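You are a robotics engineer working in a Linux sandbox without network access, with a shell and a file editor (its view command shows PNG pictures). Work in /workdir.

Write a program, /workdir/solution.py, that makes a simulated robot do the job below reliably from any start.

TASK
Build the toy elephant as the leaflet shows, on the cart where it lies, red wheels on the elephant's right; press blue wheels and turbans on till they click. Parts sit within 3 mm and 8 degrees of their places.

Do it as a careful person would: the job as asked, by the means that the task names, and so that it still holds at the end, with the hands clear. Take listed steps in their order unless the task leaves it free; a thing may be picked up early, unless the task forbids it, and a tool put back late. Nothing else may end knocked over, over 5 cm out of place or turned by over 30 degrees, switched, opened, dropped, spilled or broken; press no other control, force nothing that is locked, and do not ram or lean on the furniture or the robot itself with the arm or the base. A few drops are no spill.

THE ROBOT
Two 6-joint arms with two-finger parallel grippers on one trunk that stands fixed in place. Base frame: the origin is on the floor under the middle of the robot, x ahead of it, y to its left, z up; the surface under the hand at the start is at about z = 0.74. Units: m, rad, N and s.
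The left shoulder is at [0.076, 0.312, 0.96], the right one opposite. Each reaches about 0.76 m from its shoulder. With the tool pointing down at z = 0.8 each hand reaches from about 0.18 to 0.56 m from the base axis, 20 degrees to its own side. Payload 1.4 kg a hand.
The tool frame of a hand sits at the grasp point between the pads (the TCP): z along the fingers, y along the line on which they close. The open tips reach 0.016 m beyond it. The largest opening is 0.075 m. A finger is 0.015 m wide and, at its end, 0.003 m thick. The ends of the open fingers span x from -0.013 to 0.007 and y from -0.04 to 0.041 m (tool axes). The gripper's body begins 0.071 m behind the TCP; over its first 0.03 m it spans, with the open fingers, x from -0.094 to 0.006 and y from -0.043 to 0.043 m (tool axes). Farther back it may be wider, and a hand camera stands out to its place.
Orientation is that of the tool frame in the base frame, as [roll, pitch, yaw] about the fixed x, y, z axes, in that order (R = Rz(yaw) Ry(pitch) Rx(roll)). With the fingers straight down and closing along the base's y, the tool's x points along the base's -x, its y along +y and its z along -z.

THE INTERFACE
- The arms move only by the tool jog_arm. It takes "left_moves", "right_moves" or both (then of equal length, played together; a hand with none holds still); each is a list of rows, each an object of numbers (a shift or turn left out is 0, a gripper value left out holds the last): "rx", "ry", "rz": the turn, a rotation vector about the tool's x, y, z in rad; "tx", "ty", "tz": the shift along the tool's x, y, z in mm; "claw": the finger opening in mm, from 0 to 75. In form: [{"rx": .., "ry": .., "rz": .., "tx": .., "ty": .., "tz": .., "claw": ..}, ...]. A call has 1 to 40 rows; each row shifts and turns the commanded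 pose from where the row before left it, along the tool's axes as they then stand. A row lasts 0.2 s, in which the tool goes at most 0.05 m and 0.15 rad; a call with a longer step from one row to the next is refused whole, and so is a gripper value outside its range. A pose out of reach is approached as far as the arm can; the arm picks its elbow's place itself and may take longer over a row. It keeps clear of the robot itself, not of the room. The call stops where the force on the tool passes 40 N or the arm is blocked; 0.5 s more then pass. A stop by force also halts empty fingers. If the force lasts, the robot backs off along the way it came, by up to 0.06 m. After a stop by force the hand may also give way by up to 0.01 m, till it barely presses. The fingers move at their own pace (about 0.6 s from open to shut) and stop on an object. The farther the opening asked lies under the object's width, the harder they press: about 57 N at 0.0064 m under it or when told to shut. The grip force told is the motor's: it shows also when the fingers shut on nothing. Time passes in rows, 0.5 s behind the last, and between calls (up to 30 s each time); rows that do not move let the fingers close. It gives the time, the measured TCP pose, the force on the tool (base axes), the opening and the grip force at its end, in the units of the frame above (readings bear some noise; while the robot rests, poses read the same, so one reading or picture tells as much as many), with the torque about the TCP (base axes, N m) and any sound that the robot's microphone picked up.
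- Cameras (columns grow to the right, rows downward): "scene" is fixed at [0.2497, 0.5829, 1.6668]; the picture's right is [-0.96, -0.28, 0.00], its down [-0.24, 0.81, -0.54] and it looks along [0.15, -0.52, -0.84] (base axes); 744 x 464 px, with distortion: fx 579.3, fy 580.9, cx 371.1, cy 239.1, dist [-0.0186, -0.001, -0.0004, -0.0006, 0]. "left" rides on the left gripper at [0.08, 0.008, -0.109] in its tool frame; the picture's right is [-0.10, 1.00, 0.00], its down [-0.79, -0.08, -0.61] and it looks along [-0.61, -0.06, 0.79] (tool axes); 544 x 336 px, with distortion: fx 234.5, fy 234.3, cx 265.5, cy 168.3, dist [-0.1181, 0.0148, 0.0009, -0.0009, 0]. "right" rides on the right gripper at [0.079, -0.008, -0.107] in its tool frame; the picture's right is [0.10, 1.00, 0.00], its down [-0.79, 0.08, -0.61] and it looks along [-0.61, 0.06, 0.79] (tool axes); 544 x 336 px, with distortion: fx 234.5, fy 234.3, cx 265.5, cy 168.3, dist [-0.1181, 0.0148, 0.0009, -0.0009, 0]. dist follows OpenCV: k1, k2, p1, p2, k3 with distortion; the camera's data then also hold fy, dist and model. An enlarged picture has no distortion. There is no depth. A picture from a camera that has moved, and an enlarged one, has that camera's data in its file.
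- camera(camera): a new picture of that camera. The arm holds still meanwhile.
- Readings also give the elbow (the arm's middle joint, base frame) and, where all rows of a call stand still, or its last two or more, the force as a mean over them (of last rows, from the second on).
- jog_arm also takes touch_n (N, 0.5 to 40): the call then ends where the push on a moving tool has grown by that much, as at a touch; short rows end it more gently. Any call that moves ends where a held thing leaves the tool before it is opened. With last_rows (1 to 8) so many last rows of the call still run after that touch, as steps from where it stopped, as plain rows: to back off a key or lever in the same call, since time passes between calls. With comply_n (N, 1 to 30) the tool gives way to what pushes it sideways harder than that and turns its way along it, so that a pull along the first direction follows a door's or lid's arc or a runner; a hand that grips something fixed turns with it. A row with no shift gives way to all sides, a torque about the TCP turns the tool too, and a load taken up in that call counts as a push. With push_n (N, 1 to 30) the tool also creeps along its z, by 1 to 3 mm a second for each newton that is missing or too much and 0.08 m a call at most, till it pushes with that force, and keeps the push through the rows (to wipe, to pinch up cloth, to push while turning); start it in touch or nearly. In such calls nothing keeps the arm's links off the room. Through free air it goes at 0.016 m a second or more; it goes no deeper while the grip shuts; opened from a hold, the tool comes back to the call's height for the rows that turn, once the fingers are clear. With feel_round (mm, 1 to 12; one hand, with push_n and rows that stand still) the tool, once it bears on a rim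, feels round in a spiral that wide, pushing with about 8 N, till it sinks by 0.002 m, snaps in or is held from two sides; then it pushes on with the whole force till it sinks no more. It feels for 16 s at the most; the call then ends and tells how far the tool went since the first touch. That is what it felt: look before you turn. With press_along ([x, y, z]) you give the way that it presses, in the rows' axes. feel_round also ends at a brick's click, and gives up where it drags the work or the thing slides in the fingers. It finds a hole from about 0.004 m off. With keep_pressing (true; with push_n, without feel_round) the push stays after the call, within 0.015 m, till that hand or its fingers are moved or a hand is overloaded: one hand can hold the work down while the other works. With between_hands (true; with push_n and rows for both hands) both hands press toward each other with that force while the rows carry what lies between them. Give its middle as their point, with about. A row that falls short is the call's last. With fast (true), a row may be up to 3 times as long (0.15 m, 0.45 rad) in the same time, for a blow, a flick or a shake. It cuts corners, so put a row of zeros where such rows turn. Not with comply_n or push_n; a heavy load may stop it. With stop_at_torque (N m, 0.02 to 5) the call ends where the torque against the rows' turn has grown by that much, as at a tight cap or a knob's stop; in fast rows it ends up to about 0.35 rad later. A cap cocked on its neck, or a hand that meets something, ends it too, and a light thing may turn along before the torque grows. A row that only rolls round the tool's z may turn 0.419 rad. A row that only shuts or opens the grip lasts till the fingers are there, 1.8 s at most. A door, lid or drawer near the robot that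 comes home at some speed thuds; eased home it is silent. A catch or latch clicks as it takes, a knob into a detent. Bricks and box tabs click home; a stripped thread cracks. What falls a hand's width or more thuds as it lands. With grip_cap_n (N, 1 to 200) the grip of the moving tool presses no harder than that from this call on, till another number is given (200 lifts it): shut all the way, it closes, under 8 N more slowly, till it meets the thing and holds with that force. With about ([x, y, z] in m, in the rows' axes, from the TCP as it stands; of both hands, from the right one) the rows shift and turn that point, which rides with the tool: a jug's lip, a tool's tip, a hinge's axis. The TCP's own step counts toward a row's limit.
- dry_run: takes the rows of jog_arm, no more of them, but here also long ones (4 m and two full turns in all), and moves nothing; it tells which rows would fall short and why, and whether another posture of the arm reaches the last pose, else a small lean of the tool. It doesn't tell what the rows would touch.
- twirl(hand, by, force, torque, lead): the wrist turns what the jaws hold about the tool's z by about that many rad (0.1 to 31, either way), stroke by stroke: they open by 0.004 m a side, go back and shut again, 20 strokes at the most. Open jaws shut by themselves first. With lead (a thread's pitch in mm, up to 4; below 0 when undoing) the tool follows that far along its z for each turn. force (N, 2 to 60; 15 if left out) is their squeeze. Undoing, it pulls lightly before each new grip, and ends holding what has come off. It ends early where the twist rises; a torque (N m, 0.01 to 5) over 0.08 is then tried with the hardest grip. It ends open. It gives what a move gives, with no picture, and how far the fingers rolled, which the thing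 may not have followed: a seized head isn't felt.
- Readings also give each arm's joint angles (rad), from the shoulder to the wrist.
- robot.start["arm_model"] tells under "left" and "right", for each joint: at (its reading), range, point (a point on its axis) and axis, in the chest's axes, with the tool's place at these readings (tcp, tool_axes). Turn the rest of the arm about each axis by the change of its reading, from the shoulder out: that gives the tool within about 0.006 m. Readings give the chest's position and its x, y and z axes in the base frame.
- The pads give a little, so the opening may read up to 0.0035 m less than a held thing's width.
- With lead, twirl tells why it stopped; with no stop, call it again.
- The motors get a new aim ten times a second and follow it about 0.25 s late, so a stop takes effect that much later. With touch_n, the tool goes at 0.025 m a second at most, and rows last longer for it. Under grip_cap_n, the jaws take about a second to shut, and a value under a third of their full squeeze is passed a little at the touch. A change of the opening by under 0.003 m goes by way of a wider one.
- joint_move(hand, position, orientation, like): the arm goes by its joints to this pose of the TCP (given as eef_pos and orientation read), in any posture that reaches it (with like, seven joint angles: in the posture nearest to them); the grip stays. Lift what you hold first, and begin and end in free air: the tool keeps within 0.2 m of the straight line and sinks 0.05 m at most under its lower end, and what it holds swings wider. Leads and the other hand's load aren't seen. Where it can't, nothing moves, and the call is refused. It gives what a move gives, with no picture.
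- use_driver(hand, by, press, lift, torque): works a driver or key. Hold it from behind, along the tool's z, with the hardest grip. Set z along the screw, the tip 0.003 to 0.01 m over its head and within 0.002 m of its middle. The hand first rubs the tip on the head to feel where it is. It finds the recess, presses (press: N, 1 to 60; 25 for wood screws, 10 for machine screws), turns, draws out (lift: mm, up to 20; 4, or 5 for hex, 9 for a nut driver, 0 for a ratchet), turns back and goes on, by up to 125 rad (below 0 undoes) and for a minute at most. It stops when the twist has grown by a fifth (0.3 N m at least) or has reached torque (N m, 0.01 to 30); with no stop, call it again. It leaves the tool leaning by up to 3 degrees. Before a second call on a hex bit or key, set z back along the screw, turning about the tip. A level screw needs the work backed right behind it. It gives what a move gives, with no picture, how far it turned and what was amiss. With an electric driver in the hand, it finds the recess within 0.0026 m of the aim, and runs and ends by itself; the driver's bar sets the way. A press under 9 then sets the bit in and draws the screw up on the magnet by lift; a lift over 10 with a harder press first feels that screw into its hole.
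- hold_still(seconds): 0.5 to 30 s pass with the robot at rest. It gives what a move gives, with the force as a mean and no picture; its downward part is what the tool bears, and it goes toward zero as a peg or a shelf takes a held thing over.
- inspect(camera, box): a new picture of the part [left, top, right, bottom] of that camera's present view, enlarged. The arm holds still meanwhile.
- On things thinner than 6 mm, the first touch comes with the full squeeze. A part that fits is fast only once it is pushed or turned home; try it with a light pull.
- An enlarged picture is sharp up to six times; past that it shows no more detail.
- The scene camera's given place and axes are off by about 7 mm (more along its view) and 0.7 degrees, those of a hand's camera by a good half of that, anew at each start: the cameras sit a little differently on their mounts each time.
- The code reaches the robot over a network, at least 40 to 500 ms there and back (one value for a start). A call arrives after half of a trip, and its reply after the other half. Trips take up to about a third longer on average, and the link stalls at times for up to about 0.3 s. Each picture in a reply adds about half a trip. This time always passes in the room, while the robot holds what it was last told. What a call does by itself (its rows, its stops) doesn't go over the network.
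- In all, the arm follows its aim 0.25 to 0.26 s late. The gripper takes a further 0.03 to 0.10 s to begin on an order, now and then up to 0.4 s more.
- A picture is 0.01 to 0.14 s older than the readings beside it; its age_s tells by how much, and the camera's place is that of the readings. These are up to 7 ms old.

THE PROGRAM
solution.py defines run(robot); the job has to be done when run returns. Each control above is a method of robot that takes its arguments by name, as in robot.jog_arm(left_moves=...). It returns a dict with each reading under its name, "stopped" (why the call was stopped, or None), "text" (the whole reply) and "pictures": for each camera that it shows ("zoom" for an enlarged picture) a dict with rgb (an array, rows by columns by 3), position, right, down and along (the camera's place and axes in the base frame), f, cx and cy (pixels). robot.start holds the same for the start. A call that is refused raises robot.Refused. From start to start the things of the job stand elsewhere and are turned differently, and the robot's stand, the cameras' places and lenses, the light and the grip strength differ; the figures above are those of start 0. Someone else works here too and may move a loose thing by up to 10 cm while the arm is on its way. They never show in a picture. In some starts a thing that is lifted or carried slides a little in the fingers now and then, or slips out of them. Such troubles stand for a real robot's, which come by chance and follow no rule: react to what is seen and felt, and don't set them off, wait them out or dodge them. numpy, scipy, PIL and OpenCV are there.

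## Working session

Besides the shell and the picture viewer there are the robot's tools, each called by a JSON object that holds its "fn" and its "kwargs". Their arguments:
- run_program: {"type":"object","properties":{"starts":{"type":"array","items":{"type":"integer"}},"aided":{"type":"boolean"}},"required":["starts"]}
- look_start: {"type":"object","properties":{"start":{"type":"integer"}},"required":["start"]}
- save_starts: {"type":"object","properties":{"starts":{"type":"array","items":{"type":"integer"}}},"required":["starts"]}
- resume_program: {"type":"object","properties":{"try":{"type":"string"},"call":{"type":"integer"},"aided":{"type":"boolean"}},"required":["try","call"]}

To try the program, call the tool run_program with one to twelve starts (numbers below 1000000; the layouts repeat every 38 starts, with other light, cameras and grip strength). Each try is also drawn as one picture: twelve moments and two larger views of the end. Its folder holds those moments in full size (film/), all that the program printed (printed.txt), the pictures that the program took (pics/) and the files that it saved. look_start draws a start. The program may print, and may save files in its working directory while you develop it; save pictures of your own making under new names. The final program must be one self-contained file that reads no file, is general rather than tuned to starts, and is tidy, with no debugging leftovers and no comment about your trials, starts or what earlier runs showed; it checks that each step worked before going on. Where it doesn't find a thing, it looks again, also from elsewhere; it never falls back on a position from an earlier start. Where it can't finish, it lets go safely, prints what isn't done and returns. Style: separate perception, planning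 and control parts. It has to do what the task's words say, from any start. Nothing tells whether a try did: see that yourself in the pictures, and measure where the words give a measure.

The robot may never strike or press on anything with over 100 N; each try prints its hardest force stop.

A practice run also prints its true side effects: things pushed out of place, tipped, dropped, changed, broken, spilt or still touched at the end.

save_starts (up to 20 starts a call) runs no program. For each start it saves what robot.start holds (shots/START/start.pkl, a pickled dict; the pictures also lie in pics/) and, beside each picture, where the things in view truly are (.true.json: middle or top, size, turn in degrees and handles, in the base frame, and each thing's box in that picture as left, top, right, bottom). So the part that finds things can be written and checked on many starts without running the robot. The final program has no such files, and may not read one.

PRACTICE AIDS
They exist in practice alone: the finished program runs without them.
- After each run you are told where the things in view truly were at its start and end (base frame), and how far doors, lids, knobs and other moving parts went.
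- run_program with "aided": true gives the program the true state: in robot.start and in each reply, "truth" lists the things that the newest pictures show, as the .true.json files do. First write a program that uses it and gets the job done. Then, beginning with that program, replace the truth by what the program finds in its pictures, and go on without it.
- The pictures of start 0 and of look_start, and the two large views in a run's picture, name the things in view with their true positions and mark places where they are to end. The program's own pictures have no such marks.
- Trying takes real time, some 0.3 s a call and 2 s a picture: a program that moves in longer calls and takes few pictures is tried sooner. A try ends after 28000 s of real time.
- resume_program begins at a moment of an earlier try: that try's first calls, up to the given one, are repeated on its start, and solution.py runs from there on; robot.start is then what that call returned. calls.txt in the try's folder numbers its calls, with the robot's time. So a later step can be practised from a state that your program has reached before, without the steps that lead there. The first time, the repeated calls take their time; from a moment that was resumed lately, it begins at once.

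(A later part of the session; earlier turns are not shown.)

```bash
cd /workdir && cat src/j_fitter.py src/k_builder.py
```

```text
# ======================================================================
# Control: taking, fitting and pressing one part
# ======================================================================

IN_GRIP = variances((0.6, 0.25, 0.6), (0.8, 1.5, 0.8))
SLIPPED = variances((4, 0.3, 4), (1, 10, 1))
SQUEEZE = 7


class Fitter:
    """Handles one part at a time; `taken` is the stance of the last grip, and `gripped` how the part then sat."""

    def __init__(self, world, planner, drive, mover, lookout):
        self.world, self.planner, self.drive, self.mover, self.lookout = world, planner, drive, mover, lookout
        self.taken = self.gripped = None

    def take(self, part, stance):
        """Grips a part and lifts it."""
        world, drive, hand, planned = self.world, self.drive, stance.hand, part.pose
        strays = (0.2 * ON_TABLE, 25 * ON_TABLE)

        def tool():
            T = part.kind.nearest(part.pose, planned) @ inv(planned) @ stance.tool
            if not part.known or apart(T, stance.tool) > 3.5:
                raise Setback(f"the {part.kind.name} isn't where it was")
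            return T

        self.mover.make_room(hand, [stance.tool, shifted(stance.tool, stance.lead_out)])
        self.mover.travel(hand, shifted(stance.tool, stance.lead_out), stance.opening)
        hand.engaged = stance
        if pictures := self.lookout.close_ups(part):
            part.known = world.follow(part, pictures + [hand.camera.shoot()], (*strays, DISPLACED))
        for share in (1, 0.55):
            drive.settle(hand, shifted(tool(), share * stance.lead_out), 1.2, loose=unit(stance.lead_out))
        drive.settle(hand, tool(), 0.9)
        world.follow(part, self.lookout.close_ups(part), strays)
        drive.settle(hand, tool(), 0.9)
        drive.grip(hand, stance.grip.width - SQUEEZE, 4 if stance.askew else 200)
        self.taken = stance
        if not self.holds(hand, 8 if stance.askew else 2):
            raise Setback(f"the fingers don't close on the {part.kind.name} as they should")
        part.hand_to(hand, SLIPPED if stance.askew else IN_GRIP)
        part.T = inv(stance.grip.T) if stance.askew else self.centred(part, stance.grip)
        hand.held, self.gripped = part, part.T
        self.lift(stance)
        if stance.askew:
            drive.grip(hand, stance.grip.width - SQUEEZE)
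        self.check_held(hand)
        hand.engaged, self.gripped = None, part.T

    def lift(self, stance):
        """Lifts the gripped part, pulling a little harder while it is wedged in its rack."""
        hand, start, lead = stance.hand, stance.hand.pose, stance.lead_in
        for share, further in pairwise((0, 1, 1.7, 2.5)):
            self.drive.slide(hand, shifted(start, share * lead), shifted(start, further * lead), 3)
            if gap(hand.pose, start)[:3] @ unit(lead) > norm(lead) - 7:
                return
        part = hand.held
        self.let_go(stance)
        part.known = False
        raise Setback(f"the {part.kind.name} is stuck")

    @staticmethod
    def centred(part, grip):
        """A part's pose in the hand once the fingers have pushed it to their middle."""
        due = part.kind.nearest(inv(grip.T), part.T)
        return shifted(part.T, (apply(due, part.kind.centre) - apply(part.T, part.kind.centre)) * Y)

    def holds(self, hand, excess=2):
        return -4.5 < hand.opening - self.taken.grip.width < excess

    def check_held(self, hand, point=None, radius=None):
        """Makes sure how the part sits in the hand; the pictures that show it."""
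        part = hand.held
        if not self.holds(hand):
            raise Setback(f"the {part.kind.name} has slipped")
        pictures = self.find_held(part, (0.1 * IN_GRIP, SLIPPED), point, radius)
        if not pictures:
            raise Setback(f"the {part.kind.name} isn't seen in the hand")
        return pictures

    def find_held(self, part, strays, point=None, radius=None):
        """Refits the held part, from a second side too if in doubt; the pictures that show it, if any do.

        A faint likeness will do if no picture shows it sitting otherwise.
        """
        shown = []
        for pictures in self.lookout.views(part, point, radius):
            if self.world.follow(part, pictures, strays, [self.gripped]):
                if shown or part.doubt < 1:
                    return pictures
                shown = pictures
        pictures = self.lookout.close_ups(part, point, radius)
        return pictures if self.world.follow(part, pictures, strays[:1], least=FAINT) else []

    def bring(self, transfer):
        """Carries the held part to its place's lead-in; the stance there, for the grip as it really is."""
        hand, part = transfer.take.hand, transfer.part
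        for _ in range(3):
            stance = self.planner.amend(transfer)
            if stance is None:
                break
            hand.engaged = None
            self.mover.make_room(hand, stance.tools())
            self.mover.travel(hand, shifted(stance.tool, stance.lead_in))
            hand.engaged = stance
            self.check_held(hand)
            if stance.grip.slip(part) < 4:
                return stance
        raise Setback(f"the {part.kind.name} sits badly in the hand")

    def let_go(self, stance, site=None):
        hand = stance.hand
        part, hand.held = hand.held, None
        with suppress(Setback):
            self.drive.relax(hand)
        if site:
            self.world.count_fitted(part, site)
        else:
            part.hand_to(self.world.bench, ON_TABLE)
        self.drive.grip(hand, stance.opening)

    def withdraw(self, hand):
        """Draws a hand straight back from the work."""
        stance, hand.engaged = hand.engaged, None
        lead = stance.lead_in if hand.held else stance.lead_out
        left = np.clip(1 - gap(hand.pose, stance.tool)[:3] @ lead / (lead @ lead), 0, 1.2)
        self.drive.slide(hand, hand.pose, shifted(hand.pose, left * lead), 4)
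        self.drive.arms[hand].learn(0.3)

    def free_hands(self):
        """Draws both hands back from the work, and sets down what they still hold."""
        for hand in self.world.hands.values():
            if hand.held and not self.holds(hand, np.inf):
                self.world.lose(hand.held)
                hand.held = None
        with suppress(Setback):
            self.drive.relax(*self.world.hands.values())
        for hand in self.world.hands.values():
            if hand.engaged and not hand.held:
                self.mover.open(hand, max(hand.engaged.opening, hand.opening + 5))
        for hand in self.world.hands.values():
            if hand.engaged:
                self.withdraw(hand)
        for hand in self.world.hands.values():
            if hand.held:
                self.put_back(hand)

    def put_back(self, hand):
        """Sets the held part down somewhere free, or where it was taken if it isn't known how it sits."""
        part, stance = hand.held, self.taken
        seen = self.find_held(part, (IN_GRIP, SLIPPED, 6 * SLIPPED))
        transfer = self.planner.refuge(hand, stance.grip.width) if seen and self.holds(hand) else None
        if transfer:
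            self.set_down(self.bring(transfer), transfer.place)
            return
        self.mover.travel(hand, shifted(stance.tool, stance.lead_in))
        hand.engaged = stance
        for height in np.arange(20, -1, -5):
            self.drive.slide(hand, hand.pose, shifted(stance.tool, height * Z), 2)
            if gap(hand.pose, stance.tool)[2] > height + 3:
                break
        self.let_go(stance)
        part.known = False
        self.withdraw(hand)

    def abandon(self, hand):
        """Lowers the held part as far as there is room under it, and lets go."""
        start, drop = hand.pose, self.planner.room_below(hand) * Z
        with suppress(Setback):
            self.drive.slide(hand, start, shifted(start, -drop), 3)
        self.let_go(self.taken)
        self.drive.slide(hand, hand.pose, shifted(start, 20 * Z))

    def set_down(self, stance, place):
        """Sets the held part on the table, or in its rack."""
        world, drive, hand, part = self.world, self.drive, stance.hand, stance.hand.held
        T = part.kind.nearest(place.T, stance.tool @ part.T)
        tool = T @ inv(part.T)
        drive.settle(hand, shifted(tool, 14 * Z), 1.0, loose=Z)
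        drive.slide(hand, shifted(tool, 14 * Z), shifted(tool, -1.5 * Z), 2)
        self.let_go(stance)
        part.put(inv(world.bench.pose) @ T, ON_TABLE, world.bench)
        self.withdraw(hand)
        part.known = world.follow(part, self.lookout.close_ups(part), (ON_TABLE, 25 * ON_TABLE))

    def insert(self, stance, site, backing=None):
        """Fits the held part to its site and lets go of it."""
        hand, insertion = stance.hand, Insertion(self.world, self.drive, stance, site)
        downward, mouth = insertion.way[2] < -0.9, insertion.mouth()
        for attempt in range(5):
            if downward and attempt % 2 == 0:
                self.lookout.view(self.world.other(hand), mouth, 33, 220, skip=attempt // 2,
                                  across=unit(hand.camera.pose[:3, 3] - mouth), bulk=10 + 0.6 * site.kind.radius)
                self.check_held(hand)
            self.line_up(insertion)
            if insertion.feed(attempt) and (not site.clicks or insertion.press(backing, attempt)):
                break
            insertion.back_off()
        else:
            raise Setback(f"the {site.name} doesn't go home")
        if downward:
            insertion.straighten()
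        self.let_go(stance, site)
        self.withdraw(hand)

    def line_up(self, insertion):
        """Brings the part just in front of its site, by what the cameras show."""
        world, site, hand = self.world, insertion.site, insertion.hand
        base = world.part_at(site.base)
        insertion.settle(site.depth + 9, 1.5)
        for _ in range(4):
            insertion.settle(site.depth + 4, 0.8)
            before = insertion.miss()
            base.loosen(SLIGHTLY)
            pictures = self.check_held(hand, (insertion.mouth() + hand.held.centre) / 2, site.kind.radius + 25)
            if world.fit(pictures).refutes(base):
                raise Setback(f"the {base.kind.name} isn't where it was")
            if insertion.stance.grip.slip(hand.held) > 8:
                raise Setback(f"the {site.name} has shifted in the hand")
            if norm(insertion.miss() - before) < 1:
                break
            hand.linkage.loosen()
        insertion.settle(site.depth + 2.5, 0.5)

    def back(self, stance, axle):
        """Pushes an axle home with the shut fingertips, and leaves them on its wheel."""
        world, drive, hand, way = self.world, self.drive, stance.hand, -unit(stance.lead_in)
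        self.mover.make_room(hand, stance.tools())
        self.mover.travel(hand, shifted(stance.tool, stance.lead_in), 0)
        hand.engaged = stance
        world.follow(axle, self.lookout.close_ups(axle) + [hand.camera.shoot()], (SLIGHTLY, DISPLACED))
        home = world.goal(axle.site)
        tool = shifted(stance.tool, gap(home, stance.tool @ inv(stance.grip.T))[:3])
        start = shifted(tool, (gap(axle.pose, home)[:3] @ way - 5) * way)
        drive.settle(hand, start, 0.8, loose=way)
        drive.slide(hand, start, shifted(tool, 0.5 * way), 2)
        drive.arms[hand].learn(0.3, way)
        drive.push({hand: (tool, 1.5 * way)})
        axle.put(AXLE.nearest(axle.site.T, axle.T), variances(*axle.site.play), world.cart)


class Insertion:
    """The last stretch of a held part's way into its site. Distances count back from where it is home."""

    def __init__(self, world, drive, stance, site):
        self.world, self.drive, self.stance, self.site = world, drive, stance, site
        self.hand, self.part, self.arm = stance.hand, stance.hand.held, drive.arms[stance.hand]
        self.way, self.clicks = world.goal(site)[:3, :3] @ site.way, drive.clicks

    def mouth(self):
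        return apply(self.world.goal(self.site), self.site.lead - self.site.depth * self.site.way)

    def tool(self, distance):
        goal = self.site.kind.nearest(self.world.goal(self.site), self.stance.tool @ self.part.T)
        return goal @ pose(-distance * self.site.way) @ inv(self.part.T)

    def miss(self):
        return apply(self.part.pose, self.site.lead) - apply(self.world.goal(self.site), self.site.lead)

    def distance(self):
        return -self.miss() @ self.way

    def clicked(self):
        return self.site.clicks and self.drive.clicks > self.clicks

    def settle(self, distance, tolerance):
        self.drive.settle(self.hand, self.tool(distance), tolerance, apply(self.part.T, self.site.lead), self.way)

    def feed(self, attempt):
        """Feeds the part in, and stirs it where it sticks; has it got as far as it goes without force?"""
        site, aimed, stuck = self.site, self.site.depth + 2.5, np.inf
        enough = site.short + (3.5 if site.clicks or site.short else 1.5)
        while self.distance() > enough and not self.clicked():
            ahead = max(aimed - (5.5 if aimed > site.depth - 5 else 12), site.short - 0.5)
            self.drive.slide(self.hand, self.tool(aimed), self.tool(ahead), 2)
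            aimed, reached = ahead, self.distance()
            if reached > max(enough, aimed + 2):
                self.stir(attempt)
                aimed = self.distance()
                if aimed > max(enough, min(reached, stuck) - 1):
                    return self.clicked() or aimed < (site.depth - 4.5 if site.clicks else min(3, site.depth / 2))
                stuck = aimed
            elif aimed > site.short + 3:
                self.arm.learn(0.3, self.way)
        return True

    def stir(self, attempt):
        """Leans lightly on the part while leading it round a small spiral."""
        tool, axes = self.tool(self.distance() - 1), pointing(self.way)
        angles = np.arange(1, 25) * np.pi / 4
        radii = (2.5 + 0.7 * attempt) * np.sin(angles / 6)
        targets = [self.hand.exact_joints(shifted(tool, r * axes @ rz(a) @ X)) for a, r in zip(angles, radii)]
        force = (1.5 + 0.5 * attempt) * self.way
        self.drive.play({self.hand: self.arm.rows(targets[:1], force) + self.arm.rows(targets[1:], force)})

    def back_off(self):
        self.drive.slide(self.hand, self.tool(self.distance()), self.tool(self.site.depth + 9), 3)
        self.arm.learn(0.3)

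    def lean(self, force, backing):
        pushes = {self.hand: (self.tool(self.distance()), force * self.way)}
        if backing:
            pushes[backing.hand] = (backing.tool, -(force + 1) * self.way)
        self.drive.push(pushes)

    def press(self, backing, attempt):
        """Presses harder and harder, against the other hand if that backs the work; has it clicked?"""
        if backing:
            backing.tool = backing.hand.pose
        for force in np.arange(4, 11 + 1.5 * attempt, 3):
            self.lean(force, backing)
            if self.clicked():
                break
        self.drive.relax(self.hand, *([backing.hand] if backing else []))
        return self.clicked()

    def straighten(self):
        """Leads the part to the middle of its play, and with it the seat, which turns easily on its peg."""
        for seat in (part for part in self.world.parts if part.kind is SEAT and part.site):
            if self.site.kind in (RIDER, TURBAN):
                seat.put(pose(seat.T[:3, 3], SEAT.nearest(seat.site.T, seat.T)[:3, :3]), SLIGHTLY, seat.parent)
        self.settle(self.distance(), 0.6)


# ======================================================================
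# The job
# ======================================================================

MOST_SETBACKS, MOST_CARRIES = 8, 14


class Builder:
    """Takes the leaflet's steps in order, and makes sure of each before the next."""

    def __init__(self, robot):
        self.world = World(robot)
        self.planner, self.drive = Planner(self.world), Drive(robot, self.world)
        self.mover = Mover(self.world, self.planner, self.drive)
        self.lookout = Lookout(self.world, self.planner, self.mover)
        self.fitter = Fitter(self.world, self.planner, self.drive, self.mover, self.lookout)
        self.setbacks, self.carries = Counter(), Counter()
        self.shunned = {site: [] for site in SITES}

    def misfit(self, site):
        """How far a site's part is from its place, as a share of what is allowed."""
        part = self.world.part_at(site)
        goal = part.kind.nearest(self.world.goal(site), part.pose)
        return max(norm(part.centre - apply(goal, part.kind.centre)) / 3, norm(gap(part.pose, goal)[3:]) / (8 * DEG))

    def is_done(self, site):
        part = self.world.part_at(site)
        return part is not None and part.approved

    def undone(self):
        return [site for site in SITES if not self.is_done(site)]

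    def build(self):
        """Works till a review finds every part in its place."""
        surveyed = shaken = False
        while True:
            site = next(iter(self.undone()), None)
            try:
                if not surveyed:
                    self.lookout.survey()
                    surveyed = True
                if site and not shaken:
                    self.advance(site)
                    continue
                self.stand_back()
                self.review()
                shaken = False
                if not self.undone():
                    return
            except Setback as setback:
                print(f"Setback at the {site.name if site else 'review'}: {setback}")
                self.setbacks[site] += 1
                if self.setbacks[site] > MOST_SETBACKS:
                    raise
                if site and not shaken and self.fitter.taken:
                    self.shunned[site].append(self.fitter.taken)
                shaken = True

    def stand_back(self):
        self.fitter.free_hands()
        for hand in self.world.hands.values():
            self.mover.park(hand)

    def give_up(self):
        for _ in range(3):
            with suppress(Setback):
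                return self.stand_back()
        for hand in self.world.hands.values():
            with suppress(Setback):
                if hand.held:
                    self.fitter.abandon(hand)
                self.mover.park(hand)

    def review(self):
        """Looks whether the fitted parts still sit where they did."""
        for site in SITES:
            if self.world.part_at(site) and not site.clicks:
                self.inspect(site)

    def inspect(self, site):
        """Looks at a fitted part, with what is on it, till it is seen in its place or thrice out of it."""
        part = self.world.part_at(site)
        before, sightings = part.T, []
        allowed = 1 if part.approved else min(0.75 + 0.08 * self.setbacks[site], 1)
        for pictures in self.lookout.views(part):
            part.put(before, variances(*site.play), part.parent)
            if self.world.follow(part, pictures, (SLIGHTLY, DISPLACED)):
                sightings.append(part.T)
                if self.misfit(site) < (0.5 if len(sightings) == 1 else allowed) or len(sightings) == 3:
                    break
        if sightings:
            part.T = sightings[-1]
            part.approved = self.misfit(site) < allowed
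        else:
            self.world.lose(part)

    def advance(self, site):
        """Makes the next carry or push that a site calls for."""
        world, fitter, part = self.world, self.fitter, self.world.part_at(site)
        self.carries[site] += 1
        fitter.taken = None
        if self.carries[site] > MOST_CARRIES:
            raise Setback("it takes too many carries")
        if part and site.kind is not AXLE:
            world.unfit(part)
        self.lookout.refresh()
        backing = self.planner.backing(site.base or site) if site.kind in (AXLE, WHEEL) else None
        if site.kind in (AXLE, WHEEL) and backing is None:
            raise Setback("the axle is out of reach")
        if not world.part_at(site):
            self.carry(site, backing)
        if part := world.part_at(site):
            if site.kind is AXLE:
                fitter.back(backing, part)
            if backing:
                fitter.withdraw(backing.hand)
            self.inspect(site.base if site.clicks else site)
            if not self.is_done(site):
                raise Setback("it doesn't sit in its place")

    def carry(self, site, backing):
        transfer, fitter = self.planner.next_carry(site, backing, self.shunned[site]), self.fitter
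        if transfer is None:
            raise Setback("no way to do it was found")
        fitter.take(transfer.part, transfer.take)
        stance = fitter.bring(transfer)
        if transfer.place.site is None:
            fitter.set_down(stance, transfer.place)
        elif site.kind is WHEEL:
            fitter.back(backing, self.world.part_at(site.base))
            fitter.insert(stance, site, backing)
        else:
            fitter.insert(stance, site)


def run(robot):
    builder = Builder(robot)
    try:
        builder.build()
        print("The elephant is built.")
    except Setback as setback:
        builder.give_up()
        print(f"Stopped, since {setback}. Not done: {', '.join(site.name for site in builder.undone())}.")
```

```bash
cd /workdir && sleep 420; cat tmp/a.txt; df -h . | tail -1; ls -d runs/* 2>/dev/null | head -3; ls
```

```text
4 [533. 130.] 87s clear-tur:l2.1(-10,-10)> clear-ele:l3.5(40,40)> clear-gua:l0.4(20,20)>[9s] sad:l5.9(50,50)> rid:l6.4(50,50)>[9s]
5 [433.  30.] 63s clear-tur:r4.5(-10,-10)>[9s]
14 [533.  80.] 53s clear-gua:r1.3(40,40)> par:r7.1(32,29)>
17 [533.  80.] 73s clear-sea:l0.4(10,10)> clear-sad:l1.4(30,30)> clear-tur:r1.2(0,0)> clear-rid:r0.4(30,30)>[7s] par:r10.3(56,49)>
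1 [483. 130.] 63s rid:l8.2(50,50)>[6s] par:r7.4(28,21)>
2 [433.  80.] 44s clear-ele:l0.0(10,10)>
3 [433.  80.] 54s clear-sad:l0.3(10,10)> ele:l3.3(20,20)> par:r7.2(-1,-1)>
6 [433.  80.] 51s par:r6.5(1,1)>
7 [483. -20.] 64s clear-tur:r2.2(25,25)> ele:l7.0(40,40)>
/dev/vda        252G   13G   69G  16% /
runs/025_start0
runs/025_start1
runs/025_start10
dev
pics
runs
shots
solution.py
src
start0
tmp
```

```bash
cd /workdir && cat src/g_plan.py
```

```text
# ======================================================================
# Planning: clearance, grips, regrasps, viewpoints and paths
# ======================================================================

JOINT_MARGIN, WIDE, TIGHT = 0.05, 150, 10
ESCAPES = [Z, *(rz(angle) @ unit(X + rise * Z) for angle in np.arange(0, 360, 45) * DEG for rise in (1, 0))]
REGRASP_COST, CLEARING_COST, BLINDNESS_COST, ROLLING_COST = 3.0, 3.5, 1.5, 8.0
PAD_POINTS = ((0, 7, 0), (0, 10.5, 0.25), (0, 13, 0.75), (-6, 7, 0.3))
PAD_CORNERS = ((3.5, 13, 0.9), (-5, 13, 0.9))


def body_points(body):
    return np.vstack([apply(T, hull.samples) for shape, T in body for hull in shape])


def body_gaps(body, points, reach):
    """Each point's distance from a body of hulls, or `reach` if it is farther."""
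    gaps = np.full(len(points), float(reach))
    hulls = [(hull, T) for shape, T in body for hull in shape]
    centres = np.array([T[:3, :3] @ hull.centre + T[:3, 3] for hull, T in hulls])
    limits = (np.array([hull.radius for hull, _ in hulls]) + reach) ** 2 - dot(centres, centres)
    for (hull, T), near in zip(hulls, dot(points, points) - 2 * centres @ points.T < limits[:, None]):
        i = np.flatnonzero(near)
        if len(i):
            gaps[i] = np.minimum(gaps[i], hull.distance((points[i] - T[:3, 3]) @ T[:3, :3]) - hull.padding)
    return gaps


class Clutter:
    """What a hand has to keep clear of. Loose parts count apart, since they could be moved away.

    `helping` is the stance that the other hand will have meanwhile, if any, and `filled` the sites that will be.
    """

    def __init__(self, world, without=(), helping=None, filled=()):
        without = [kin for part in without for kin in world.family(part)]
        things = [thing for thing in world.things() if thing not in without]
        clouds = [apply(thing.pose, thing.points) for thing in things]
        things, clouds = [*things, *filled], clouds + [apply(world.goal(site), site.kind.points) for site in filled]
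        self.things, self.points = things, np.vstack(clouds)
        self.owners = np.repeat(np.arange(len(things)), [len(cloud) for cloud in clouds])
        self.loose = np.array([world.lies_loose(thing) for thing in things])[self.owners]
        self.to_bench, self.to_leaflet = inv(world.bench.pose), inv(world.leaflet.pose)
        self.busy = helping and helping.hand
        self.rival = helping and body_points(helping.hand.body(helping.tool, helping.opening))
        cells, self.cell_of = np.unique(np.round(self.points / 20) @ [1, 1e3, 1e6], return_index=True, return_inverse=True)[1:]
        self.cells = 20 * np.round(self.points[cells] / 20)

    def room(self, body, reach):
        """The body's distance from the table, the leaflet, the neighbours' things and the robot itself."""
        points = body_points(body)
        local = apply(self.to_bench, points)
        zones = [zone.distance(local).min() for zone in NEIGHBOURS]
        zones.append(LEAFLET_STAND.distance(apply(self.to_leaflet, points)).min() - LEAFLET_STAND.padding)
        if self.busy:
            zones.append(body_gaps(body, self.rival, reach + 25).min() - 25)
        paddings = np.concatenate([np.full(len(hull.samples), hull.padding) for shape, _ in body for hull in shape])
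        outer = np.concatenate([np.full(len(hull.samples), shape is not LINKS[0]) for shape, _ in body for hull in shape])
        both = np.vstack([points[outer], apply(body.misread, points[outer])])
        zones += [zone.distance(both[both[:, 0] < 220]).min(initial=reach) for zone in TRUNK]
        return min(reach, (local[:, 2] - paddings).min(), *zones)

    def near(self, body, reach):
        """Indices and distances of the points that may lie within reach of the body."""
        i = np.flatnonzero((body_gaps(body, self.cells, reach + 18) < reach + 18)[self.cell_of])
        return i, body_gaps(body, self.points[i], reach)

    def gap(self, body, reach):
        return self.near(body, reach)[1].min(initial=self.room(body, reach))

    def judge(self, body):
        """The cost of the body's nearness to things, and the loose parts that are in its way."""
        i, gaps = self.near(body, 6)
        blocking = np.unique(self.owners[i[self.loose[i] & (gaps < 2.5)]])
        least = gaps[~np.isin(self.owners[i], blocking)].min(initial=self.room(body, 6))
        return np.inf if least < 0.8 else 2 * (1 - least / 6) ** 2, {self.things[k] for k in blocking}


class Grip:
    """The tool's pose in a part's frame, with the width that the fingers close on."""

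    def __init__(self, T, width, cost=0.0):
        self.T, self.width, self.cost = T, width, cost

    def slip(self, part):
        """How far a held part has shifted from this grip."""
        return apart(part.kind.nearest(inv(self.T), part.T), part.T)


@cache
def grips(kind):
    """All ways to hold a kind of part, short of those that follow from its symmetry."""
    found = []
    for point, closing, width, cost in kind.pinches:
        on_axis = kind.round and not np.any(point[:2])
        angles = np.arange(0, 360, 5 if kind in (WHEEL, TURBAN) else 10) * DEG
        pads = PAD_POINTS + (PAD_CORNERS if kind is EARS and closing is not Y else ())
        for flip, angle, (x, z, weakness) in product((1,) if on_axis else (1, -1), angles, pads):
            T = pose(point, pointing(flip * closing) @ rz(angle) @ rx(np.pi / 2)) @ pose((-x, 0, -z))
            body = [(shape, T @ pose(side * (width / 2 + 1) * Y)) for side, shape in FINGERS.items()]
            if body_gaps([*body, (PALM, T)], kind.points, 2).min() > 0.5:
                found.append(Grip(T, width, cost + weakness))
    return found


def strain(hand, tools):
    """The cost of holding the tool at each of these poses: near a joint's limit, with the arm stretched, or leaning."""
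    q = hand.joints(tools)
    margin, stretch = hand.kinematics.margin(q), np.clip(65 * DEG - q[..., 2], 0, None)
    lean = np.arccos(np.clip(-tools[..., 2, 2], -1, 1))
    cost = 1.5 * np.clip(1 - margin / 0.3, 0, 1) ** 2 + 9 * stretch ** 2 + 0.8 * lean ** 2 + tools[..., 2, 1] ** 2
    return np.where((margin < JOINT_MARGIN) | (stretch > 25 * DEG), np.inf, cost)


class Stance:
    """A hand at a part's place. `lead_in` leads from there to where the hand waits with the part, and
    `lead_out` to where it waits without it; the fingers are `opening` apart on the way.
    The hand is `askew` if its fingers have to turn the part as they close."""

    def __init__(self, cost, hand=None, grip=None, tool=None, opening=0, lead_in=None, lead_out=None, blockers=()):
        self.cost, self.hand, self.grip, self.tool, self.opening = cost, hand, grip, tool, opening
        self.lead_in, self.lead_out, self.blockers, self.askew = lead_in, lead_out, blockers, False

    def tools(self):
        return [self.tool, shifted(self.tool, self.lead_in), shifted(self.tool, self.lead_out)]


class Place:
    """A pose at which a part may be taken or left; a site of the toy if `site` is given."""

    def __init__(self, kind, T, clutter, site=None, toll=0.0):
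        self.kind, self.clutter, self.site, self.toll, self.stances = kind, clutter, site, toll, {}
        self.T = T if site is None else T @ pose(-site.short * site.way)
        self.lead_in = 25 * Z if site is None else (site.short - site.depth - 12) * T[:3, :3] @ site.way
        self.variants, self.turns, self.extras = self.T @ kind.symmetries, np.eye(3), np.zeros(len(kind.symmetries))

    def let_yield(self):
        """Also allows grips that are turned about the pinch, since a flat part would turn to suit them."""
        if not self.kind.round:
            racked = self.kind is EARS and self.T[2, 2] > 0.9
            steps = [4 * Z + tilt * self.T[:3, 0] for tilt in (-3, 3)] if racked else [11 * Z]
            turns = [(0, Z), *product((-1, 1, -2, 2, -3, 3, -4, 4)[:8 if racked else 6], steps)]
            self.extras = np.repeat([1.5 * abs(count) for count, _ in turns], len(self.variants))
            self.turns = np.repeat([rot(count * step * DEG) for count, step in turns], len(self.variants), 0)
            self.variants = np.tile(self.variants, (len(turns), 1, 1))
        return self

    def options(self, hand, held):
        """For each of these grips' poses and each variant of the part's pose: the tool's pose and its least cost."""
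        pinches = self.variants @ held[:, None] @ pose(7 * Z)
        pinches[..., :3, :3] = self.turns @ pinches[..., :3, :3]
        tools = pinches @ pose(-7 * Z)
        costs = np.full(tools.shape[:2], np.inf)
        heights = self.clutter.to_bench[2] @ tools
        above = (heights[..., :3] @ HAND_EXTREMES.T).min(-1) + heights[..., 3] > 0.8
        if hand is not self.clutter.busy:
            costs[above] = np.maximum(strain(hand, tools[above]), strain(hand, shifted(tools[above], self.lead_in)))
        return tools, costs + self.extras + self.toll

    def stance(self, hand, grip):
        if (hand, grip) in self.stances:
            return self.stances[hand, grip]
        (tools,), (costs,) = self.options(hand, grip.T[None])
        best, fruitless = Stance(np.inf), 0
        for i in np.argsort(costs):
            if costs[i] + 0.15 * (1 + fruitless) >= best.cost:
                break
            stance = self.examine(hand, grip, tools[i], costs[i], best.cost)
            stance.askew = self.extras[i] > 0
            best, fruitless = (stance, 0) if stance.cost < best.cost else (best, fruitless + 1)
        self.stances[hand, grip] = best
        return best

    def hardship(self, hands):
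        """The cost of the easiest stance here, if no loose part were in the way."""
        ways, least = grips(self.kind), np.inf
        held = np.array([grip.T for grip in ways])
        holds = [(cost, hand, grip) for hand in hands for cost, grip in zip(self.options(hand, held)[1].min(1), ways)]
        for cost, hand, grip in sorted(holds, key=lambda hold: hold[0]):
            if cost + 0.3 >= least:
                break
            stance = self.stance(hand, grip)
            least = min(least, stance.cost - CLEARING_COST * len(stance.blockers))
        return least

    def examine(self, hand, grip, tool, least, most=np.inf):
        """The best stance with the tool at this pose, if it can cost less than `most`."""
        best = Stance(np.inf)
        shut = [self.clutter.judge(hand.body(tool, grip.width - 1))]
        if shut[0][0] + least >= most:
            return best
        shut += [self.clutter.judge(hand.body(shifted(tool, share * self.lead_in), grip.width - 1)) for share in (0.4, 1)]
        least += BLINDNESS_COST * (self.clutter.gap(Body([(SIGHT, tool)]), 1) <= 0)
        for spare, narrowness in ((18, 0), (32, 0.1), (10, 0.2), (5, 0.4)):
            opening, cost = min(grip.width + spare, 75), least + narrowness * (1 if self.site else 3)
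            if cost >= min(most, best.cost):
                break
            nearness, blockers = self.clutter.judge(hand.body(tool, opening))
            if cost + nearness + CLEARING_COST * len(blockers) >= min(most, best.cost):
                continue
            upward = unit(Z - tool[:3, 1] * tool[2, 1] - 0.01 * tool[:3, 2])
            for way in (upward, -tool[:3, 2]):
                lead_out = self.way_out(hand, tool, opening, way)
                if lead_out is None:
                    continue
                passed = shut + [self.clutter.judge(hand.body(shifted(tool, share * lead_out), opening)) for share in (0.4, 1)]
                crowd = blockers.union(*(others for _, others in passed))
                total = cost + max(nearness, *(c for c, _ in passed)) + CLEARING_COST * len(crowd)
                if total < best.cost:
                    best = Stance(total, hand, grip, tool, opening, self.lead_in, lead_out, crowd)
                if total < cost + nearness + 0.3:
                    break
        return best

    def intruders(self):
        """The loose parts that lie in the way of the part itself as it goes in."""
        poses = [shifted(self.T, share * self.lead_in) for share in evenly(-0.2, 1, 15 / norm(self.lead_in))]
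        poses += [shifted(poses[-1], height * Z) for height in (20, 40)]
        return set().union(*(self.clutter.judge(Body([(self.kind.hulls, T)]))[1] for T in poses))

    def way_out(self, hand, tool, opening, way):
        """The shift along this way that takes the open hand clear of the part, or None."""
        own = apply(self.T, self.kind.points)
        length = np.clip(((own - apply(tool, 16 * Z)) @ way).max() + 14, 25, 60)
        for _ in range(3):
            if hand.margin(shifted(tool, length * way)) > 0.02:
                clear = all(body_gaps(hand.body(shifted(tool, d * way), opening)[:3], own, 2).min() > 1
                            for d in evenly(0, length, 12))
                return length * way if clear else None
            length -= 4
        return None


class Transfer:
    """The next carry of a part: how to take it, and how and where to leave it."""

    def __init__(self, part, cost, take, leave, place):
        self.part, self.cost, self.take, self.leave, self.place = part, cost, take, leave, place
        self.blockers = [*take.blockers, *leave.blockers]


class Route:
    """A hand's way to a goal: the straight shift `leaving`, a `path` of joint angles with the fingers `opening` apart,
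    and the straight shift `arriving`."""

    def __init__(self, leaving, path, opening, arriving):
        self.leaving, self.path, self.opening, self.arriving = leaving, path, opening, arriving


class Passage:
    """A way through free air between two poses. It keeps `room` from everything, and less only near its ends."""

    def __init__(self, hand, opening, clutter, poses, room):
        self.hand, self.opening, self.clutter, self.room = hand, opening, clutter, room
        self.sweep, self.ends = hand.kinematics.sweep, [hand.joints(T) for T in poses]
        self.end_rooms = [self.clearance(q) - 1 for q in self.ends]

    def clearance(self, q):
        return self.clutter.gap(self.hand.body(self.hand.tool_at(q), self.opening, laden=True), 35)

    def needed(self, q):
        return min(self.room, *(room + self.room * max(self.sweep(q, end) - 20, 0) / 80
                                for end, room in zip(self.ends, self.end_rooms)))

    def passable(self, a, b):
        share, length = 0.0, self.sweep(a, b) + 1e-6
        while share < 1:
            q = a + share * (b - a)
            room = self.clearance(q)
            if room < self.needed(q):
                return False
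            share += max(0.8 * room, 5) / length
        return True

    def corners(self, retreat):
        """The joint angles to pass between the ends, or None if there is no way, not even by the pose `retreat`."""
        hand = self.hand
        if self.passable(*self.ends):
            return []
        detours = [shifted(hand.tool_at(q), shift) for q in np.linspace(*self.ends, 3)
                   for shift in product((0, -90, 50), (0, 90, -90), (25, 60, 110, 170, 240))]
< truncated lines 284-341 >
...rry(self, site, backing, shun=()):
        """The next carry toward filling a site: of a part that belongs there, or of one that has to go first."""
        world, kind, goal = self.world, site.kind, self.world.goal(site)
        spare = [part for part in world.spares() if part.kind is kind]
        awry = [part for part in spare if norm(part.centre - apply(goal, kind.centre)) < kind.radius]
        blockers = [*Place(kind, goal, Clutter(world, awry), site).intruders(), *(backing.blockers if backing else ())]
        clearing = self.first_of([self.clearing(part, backing) for part in blockers or self.endangered(site)])
        if clearing or blockers:
            return clearing
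        return self.first_of([self.transfer(part, site, shun, backing if site.clicks else None) for part in awry or spare])

    def first_of(self, options):
        """The cheapest of these carries, or one that clears the way for it; or None."""
        for _ in range(4):
            best = min(filter(None, options), key=lambda transfer: transfer.cost, default=None)
            if best is None or not best.blockers:
                return best
            options = [self.clearing(part, best.take, best.leave) for part in best.blockers]
        return None

    def endangered(self, site):
        """The loose parts that would be much harder to take once a site is filled."""
        world, middle = self.world, apply(self.world.goal(site), site.kind.centre)

        def hardship(part, *filled):
            return Place(part.kind, part.pose, Clutter(world, [part], filled=filled)).hardship(world.hands.values())

        near = [part for part in filter(world.lies_loose, world.things())
                if part.kind is not site.kind and norm((part.centre - middle)[:2]) < site.kind.radius + 110]
        return [part for part in near if (later := hardship(part, site)) > 1.2 and later > hardship(part) + 0.5]

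    def amend(self, transfer):
        """The stance at a carry's end for the part as it sits in the hand, or None."""
        part, planned, place = transfer.part, transfer.leave, transfer.place
        hand, grip = planned.hand, Grip(inv(part.T), planned.grip.width)
        tool = part.kind.nearest(place.T, planned.tool @ part.T) @ grip.T
        if apart(tool, planned.tool) < 2.5:
            return Stance(planned.cost, hand, grip, tool, planned.opening, planned.lead_in, planned.lead_out)
        stance = place.stance(hand, grip)
        return stance if stance.hand and not stance.blockers else None

    def refuge(self, hand, width):
        """A carry that sets the part in a hand down somewhere free, or None."""
        world, part = self.world, hand.held
        clutter, grip = Clutter(world, [part]), Grip(inv(part.T), width)
        usual, *others = part.kind.rests
        choices = (self.racks(part, clutter), self.spare_places(part, clutter, [usual]), self.spare_places(part, clutter, others))
        rated = [(place.options(hand, grip.T[None])[1].min() + rank, place)
                 for rank, places in enumerate(choices) for place in places if not place.toll]
        for cost, place in sorted(rated, key=lambda item: item[0])[:40]:
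            stance = place.stance(hand, grip)
            if stance.cost < cost + 2.5:
                return Transfer(part, stance.cost, stance, stance, place)
        return None

    def racks(self, part, clutter):
        return [Place(part.kind, self.world.bench.pose @ T, clutter) for T in self.world.free_racks(part.kind)]

    def transfer(self, part, site, shun=(), helping=None):
        """The first carry of the cheapest way to bring a part to a site, or None."""
        world, kind, clutter = self.world, part.kind, Clutter(self.world, [part])
        ends = [Place(kind, part.pose, clutter).let_yield(), Place(kind, world.goal(site), Clutter(world, [part], helping), site)]
        if apart(kind.nearest(world.goal(site), part.pose), part.pose) < site.depth + 5:
            ends[0].lead_in = ends[1].lead_in
        racks, best = self.racks(part, clutter), self.cheapest(part, ends, shun)
        if kind is EARS:
            racks += [Place(kind, world.cart.pose @ T, clutter) for T in EARS_ON_DECK]
        for rests, bearable in ((kind.rests[:1], 1.5 + REGRASP_COST), (kind.rests, 30)):
            if best is None or best.cost - CLEARING_COST * len(best.blockers) > bearable:
                best = self.cheapest(part, ends + racks + self.spare_places(part, clutter, rests), shun) or best
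        return best

    def clearing(self, part, *stances):
        """A carry that takes a part out of the way, also of these stances; or None."""
        clutter = Clutter(self.world, [part])
        bodies = [stance.hand.body(T, stance.opening) for stance in filter(None, stances) for T in stance.tools()]
        spares = [place for place in self.spare_places(part, clutter, [part.kind.rest_like(part.pose)], 60)
                  if all(body_gaps(body, apply(place.T, part.points), 10).min() >= 10 for body in bodies)]
        here = Place(part.kind, part.pose, clutter).let_yield()
        return self.cheapest(part, [here, *spares], (), len(spares)) if spares else None

    def cheapest(self, part, places, shun, goals=1):
        """A lazy shortest path of carries from the first place to one of the next `goals` places."""
        hands, ways = list(self.world.hands.values()), grips(part.kind)
        holds = list(product(hands, ways))
        held = np.array([grip.T for grip in ways])
        costs = np.array([np.concatenate([place.options(hand, held)[1].min(1) for hand in hands]) for place in places])
        tolls = np.array([REGRASP_COST + grip.cost + sum(
            hand is stance.hand and apart(grip.T, stance.grip.T) < 12 for stance in shun)
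            for hand, grip in holds])
        best, slack = None, 0.2
        for _ in range(2000):
            chain, total = self.shortest(costs, tolls, goals)
            if chain is None or (best and best.cost + REGRASP_COST < total + slack):
                break
            stances = [places[place].stance(*holds[hold]) for place, hold in chain]
            for stance, link in zip(stances, chain):
                total, costs[link] = total + stance.cost - costs[link], stance.cost
            if total - REGRASP_COST < (best.cost if best else np.inf):
                best = Transfer(part, total - REGRASP_COST, stances[0], stances[1], places[chain[1][0]])
            slack += 0.02 if best else 0
        return best

    @staticmethod
    def shortest(costs, tolls, goals):
        """The (place, hold) pairs along the cheapest chain of up to four carries, and its cost."""
        reached, chains = np.r_[0, np.full(len(costs) - 1, np.inf)], {0: []}
        fresh = np.array([0])
        for _ in range(4):
            taking = reached[fresh, None] + costs[fresh]
            leaving = taking.min(0) + tolls + costs
            sources, holds, totals = fresh[taking.argmin(0)], leaving.argmin(1), leaving.min(1)
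            fresh = np.flatnonzero(totals < reached)
            chains.update({i: chains[sources[holds[i]]] + [(sources[holds[i]], holds[i]), (i, holds[i])] for i in fresh})
            reached = np.minimum(reached, totals)
            if not len(fresh) or reached[1:1 + goals].min() < reached[fresh].min() + REGRASP_COST:
                break
        goal = 1 + int(reached[1:1 + goals].argmin())
        return chains.get(goal), reached[goal]

    def backing(self, site):
        """A stance with the left hand's shut fingertips on the middle of the red wheel of an axle that is home."""
        hand, T, best = self.world.hands["left"], self.world.goal(site), Stance(np.inf)
        clutter = Clutter(self.world, [self.world.part_at(site)])
        fingers = np.vstack([hull.corners for shape in FINGERS.values() for hull in shape[:1]])
        touches = []
        for slant, roll in product(np.array([32, 40, 48]) * DEG, np.arange(0, 360, 15) * DEG):
            R = ry(np.pi / 2 - slant) @ rz(roll)
            corners = fingers @ R.T
            if fingers[corners[:, 2].argmax(), 2] > 13:
                touches.append(pose(-6.5 * Z - corners[corners[:, 2] > corners[:, 2].max() - 0.3].mean(0), R))
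        tools = ((T @ AXLE.symmetries) @ np.array(touches)[:, None]).reshape(-1, 4, 4)
        costs = strain(hand, tools) + 3 * np.abs(tools[:, :3, 0] @ T[:3, 2])
        lead = -(site.short + 12) * T[:3, 2]
        for i in np.argsort(costs)[:150]:
            if costs[i] < best.cost:
                verdicts = [clutter.judge(hand.body(shifted(tools[i], shift), 0)) for shift in (0 * lead, lead)]
                blockers = verdicts[0][1] | verdicts[1][1]
                cost = costs[i] + verdicts[0][0] + verdicts[1][0] + CLEARING_COST * len(blockers)
                if cost < best.cost:
                    best = Stance(cost, hand, Grip(inv(T) @ tools[i], 0), tools[i], 0, lead, lead, blockers)
        return best if best.hand else None

    def outlooks(self, hand, point, elevation, distance, across, bulk):
        """The tool poses in reach from which the hand's camera would see a point, the best first."""
        world, other, tools, costs = self.world, self.world.other(hand), [], []
        screens = [(frame.shape, frame.pose) for frame in (*world.things(), *world.screens, other, *other.fingers, *other.links)]
        aims = np.array(list(product(np.arange(0, 360, 45), (-21, -8, 6), (0, -25, 25))))
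        turns = np.array([pose(R=rz(roll) @ rx(nod) @ ry(pan)) for roll, nod, pan in aims * DEG]) @ inv(hand.camera.T)
        squints = np.abs(aims[:, 1] + (21 if bulk < WIDE else 8)) / 80 + np.abs(aims[:, 2]) / 50
        for azimuth, raised in product(np.arange(0, 360, 20) * DEG, (0, 15, -15)):
            out = rz(azimuth) @ ry(-(elevation + raised) * DEG) @ X
            if Stage(None, pose(point + distance * out), screens).depths(-out[None])[0] < distance - bulk:
                continue
            cost = abs(raised) / 30 + (0 if across is None else 3 * (out @ across) ** 2)
            for farther in (0, 60, 140):
                tools.extend(pose(point + (distance + farther) * out, tool_axes(-out, Z + 0.01 * X)) @ turns)
                costs.extend(cost + farther / 150 + squints)
        tools = np.reshape(tools, (-1, 4, 4))
        costs = np.array(costs) + 0.3 * strain(hand, tools)
        return tools[np.argsort(costs)[:np.isfinite(costs).sum()]]

    def viewpoint(self, hand, point, elevation, distance, across=None, skip=0, bulk=18):
        """A tool pose from which the hand's camera sees a point, if possible at right angles to `across`.

        It keeps clear of the other hand's work, and passes over the `skip` best directions.
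        What lies within `bulk` of the point doesn't count as hiding it.
        """
        other, clutter, passed = self.world.other(hand), Clutter(self.world, [hand.held]), []
        rival = [piece for T in (other.pose, *(other.engaged.tools() if other.engaged else ()))
                 for piece in other.body(T, other.opening, laden=True)]
        tools, rival_points = self.outlooks(hand, point, elevation, distance, across, bulk), body_points(rival)
        for body, room in (([(TRUNK, pose())], 25), (rival, 55)):
            for extreme in HAND_EXTREMES:
                tools = tools[body_gaps(body, tools[:, :3] @ np.r_[extreme, 1], room) >= room]
        for T in tools[:600]:
            sight, body = unit(point - apply(T, hand.camera.T[:3, 3])), hand.body(T, hand.opening)
            if any(sight @ earlier > 0.85 for earlier in passed):
                continue
            if clutter.gap(body, 25) >= 25 and body_gaps(body, rival_points, 55).min() >= 55:
                if len(passed) == skip:
                    return T
                passed.append(sight)
        return None

    def route(self, hand, goal, opening):
        """A route from where a hand is, clear of everything, to a tool pose and an opening; or None."""
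        other = self.world.other(hand)
        clutter = Clutter(self.world, [hand.held], Stance(0, other, None, other.pose, other.opening))
        leaving, waiting = self.escape(hand, hand.pose, hand.opening, clutter), self.escape(hand, goal, opening, clutter)
        ends = shifted(hand.pose, leaving), shifted(goal, waiting)
        passages = [Passage(hand, width, clutter, ends, room) for room in (20, 9, 5) for width in {opening, hand.opening}]
        for passage in sorted(passages, key=lambda passage: -min(4, *passage.end_rooms)):
            corners = passage.corners(self.rest_pose(hand)) if passage.end_rooms[1] > -1 else None
            if corners is not None:
                return Route(leaving, [*corners, hand.exact_joints(ends[1])], passage.opening, -waiting)
        return None

    @staticmethod
    def escape(hand, T, opening, clutter):
        """The straight shift that best gains room from a tight pose, without losing any on the way."""
        def room(shift):
            return clutter.gap(hand.body(shifted(T, shift), opening, laden=True), 2 * TIGHT)

        first, margin = room(0 * Z), min(hand.margin(T) - 0.005, JOINT_MARGIN)
        best, best_shift = first, 0 * Z
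        for way in (-T[:3, 2], *ESCAPES) if first < TIGHT else ():
            most, toll = first, 0
            for shift in np.outer(np.arange(6, 140, 6), way):
                here = room(shift)
                most, toll = max(most, here), toll + 0.6 + 0.1 * max(TIGHT - here, 0)
                if here < most - 1 or hand.margin(shifted(T, shift)) < margin or 4 * TIGHT - toll <= best:
                    break
                merit = here + 2 * TIGHT * (here > TIGHT) - toll
                if merit > best:
                    best, best_shift = merit, shift
        return best_shift

    def room_below(self, hand):
        clutter = Clutter(self.world, [hand.held])
        return next(drop for drop in range(0, 1000, 3)
                    if clutter.gap(hand.body(shifted(hand.pose, -drop * Z), hand.opening, laden=True), 4) < 3)

    def nears_other(self, hand, tools, opening, least):
        other = self.world.other(hand)
        rival = body_points(other.body(other.pose, other.opening, laden=True))
        return any(body_gaps(hand.body(T, opening, laden=True), rival, least).min() < least for T in tools)

    @cache
    def rest_pose(self, hand):
        """High and out to the side, so far that the arm hides little of the work from the scene camera."""
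        eye, rated = self.world.scene.pose, []
        rays = unit(np.array(list(product(np.arange(230, 660, 60), np.arange(-350, 500, 50), [TABLE + 20]))) - eye[:3, 3])
        for azimuth in (55, 70, 85, 100, 110):
            outward = rz(SIDE[hand.name] * azimuth * DEG) @ X
            T = pose(hand.kinematics.base + 230 * outward + 40 * Z, tool_axes(0.3 * outward - Z, -outward))
            rated.append((np.mean(Stage(None, eye, hand.body(T, 75)).cast(rays)[0] >= 0) + azimuth / 2000, T))
        return min(rated, key=lambda item: item[0])[1]
```

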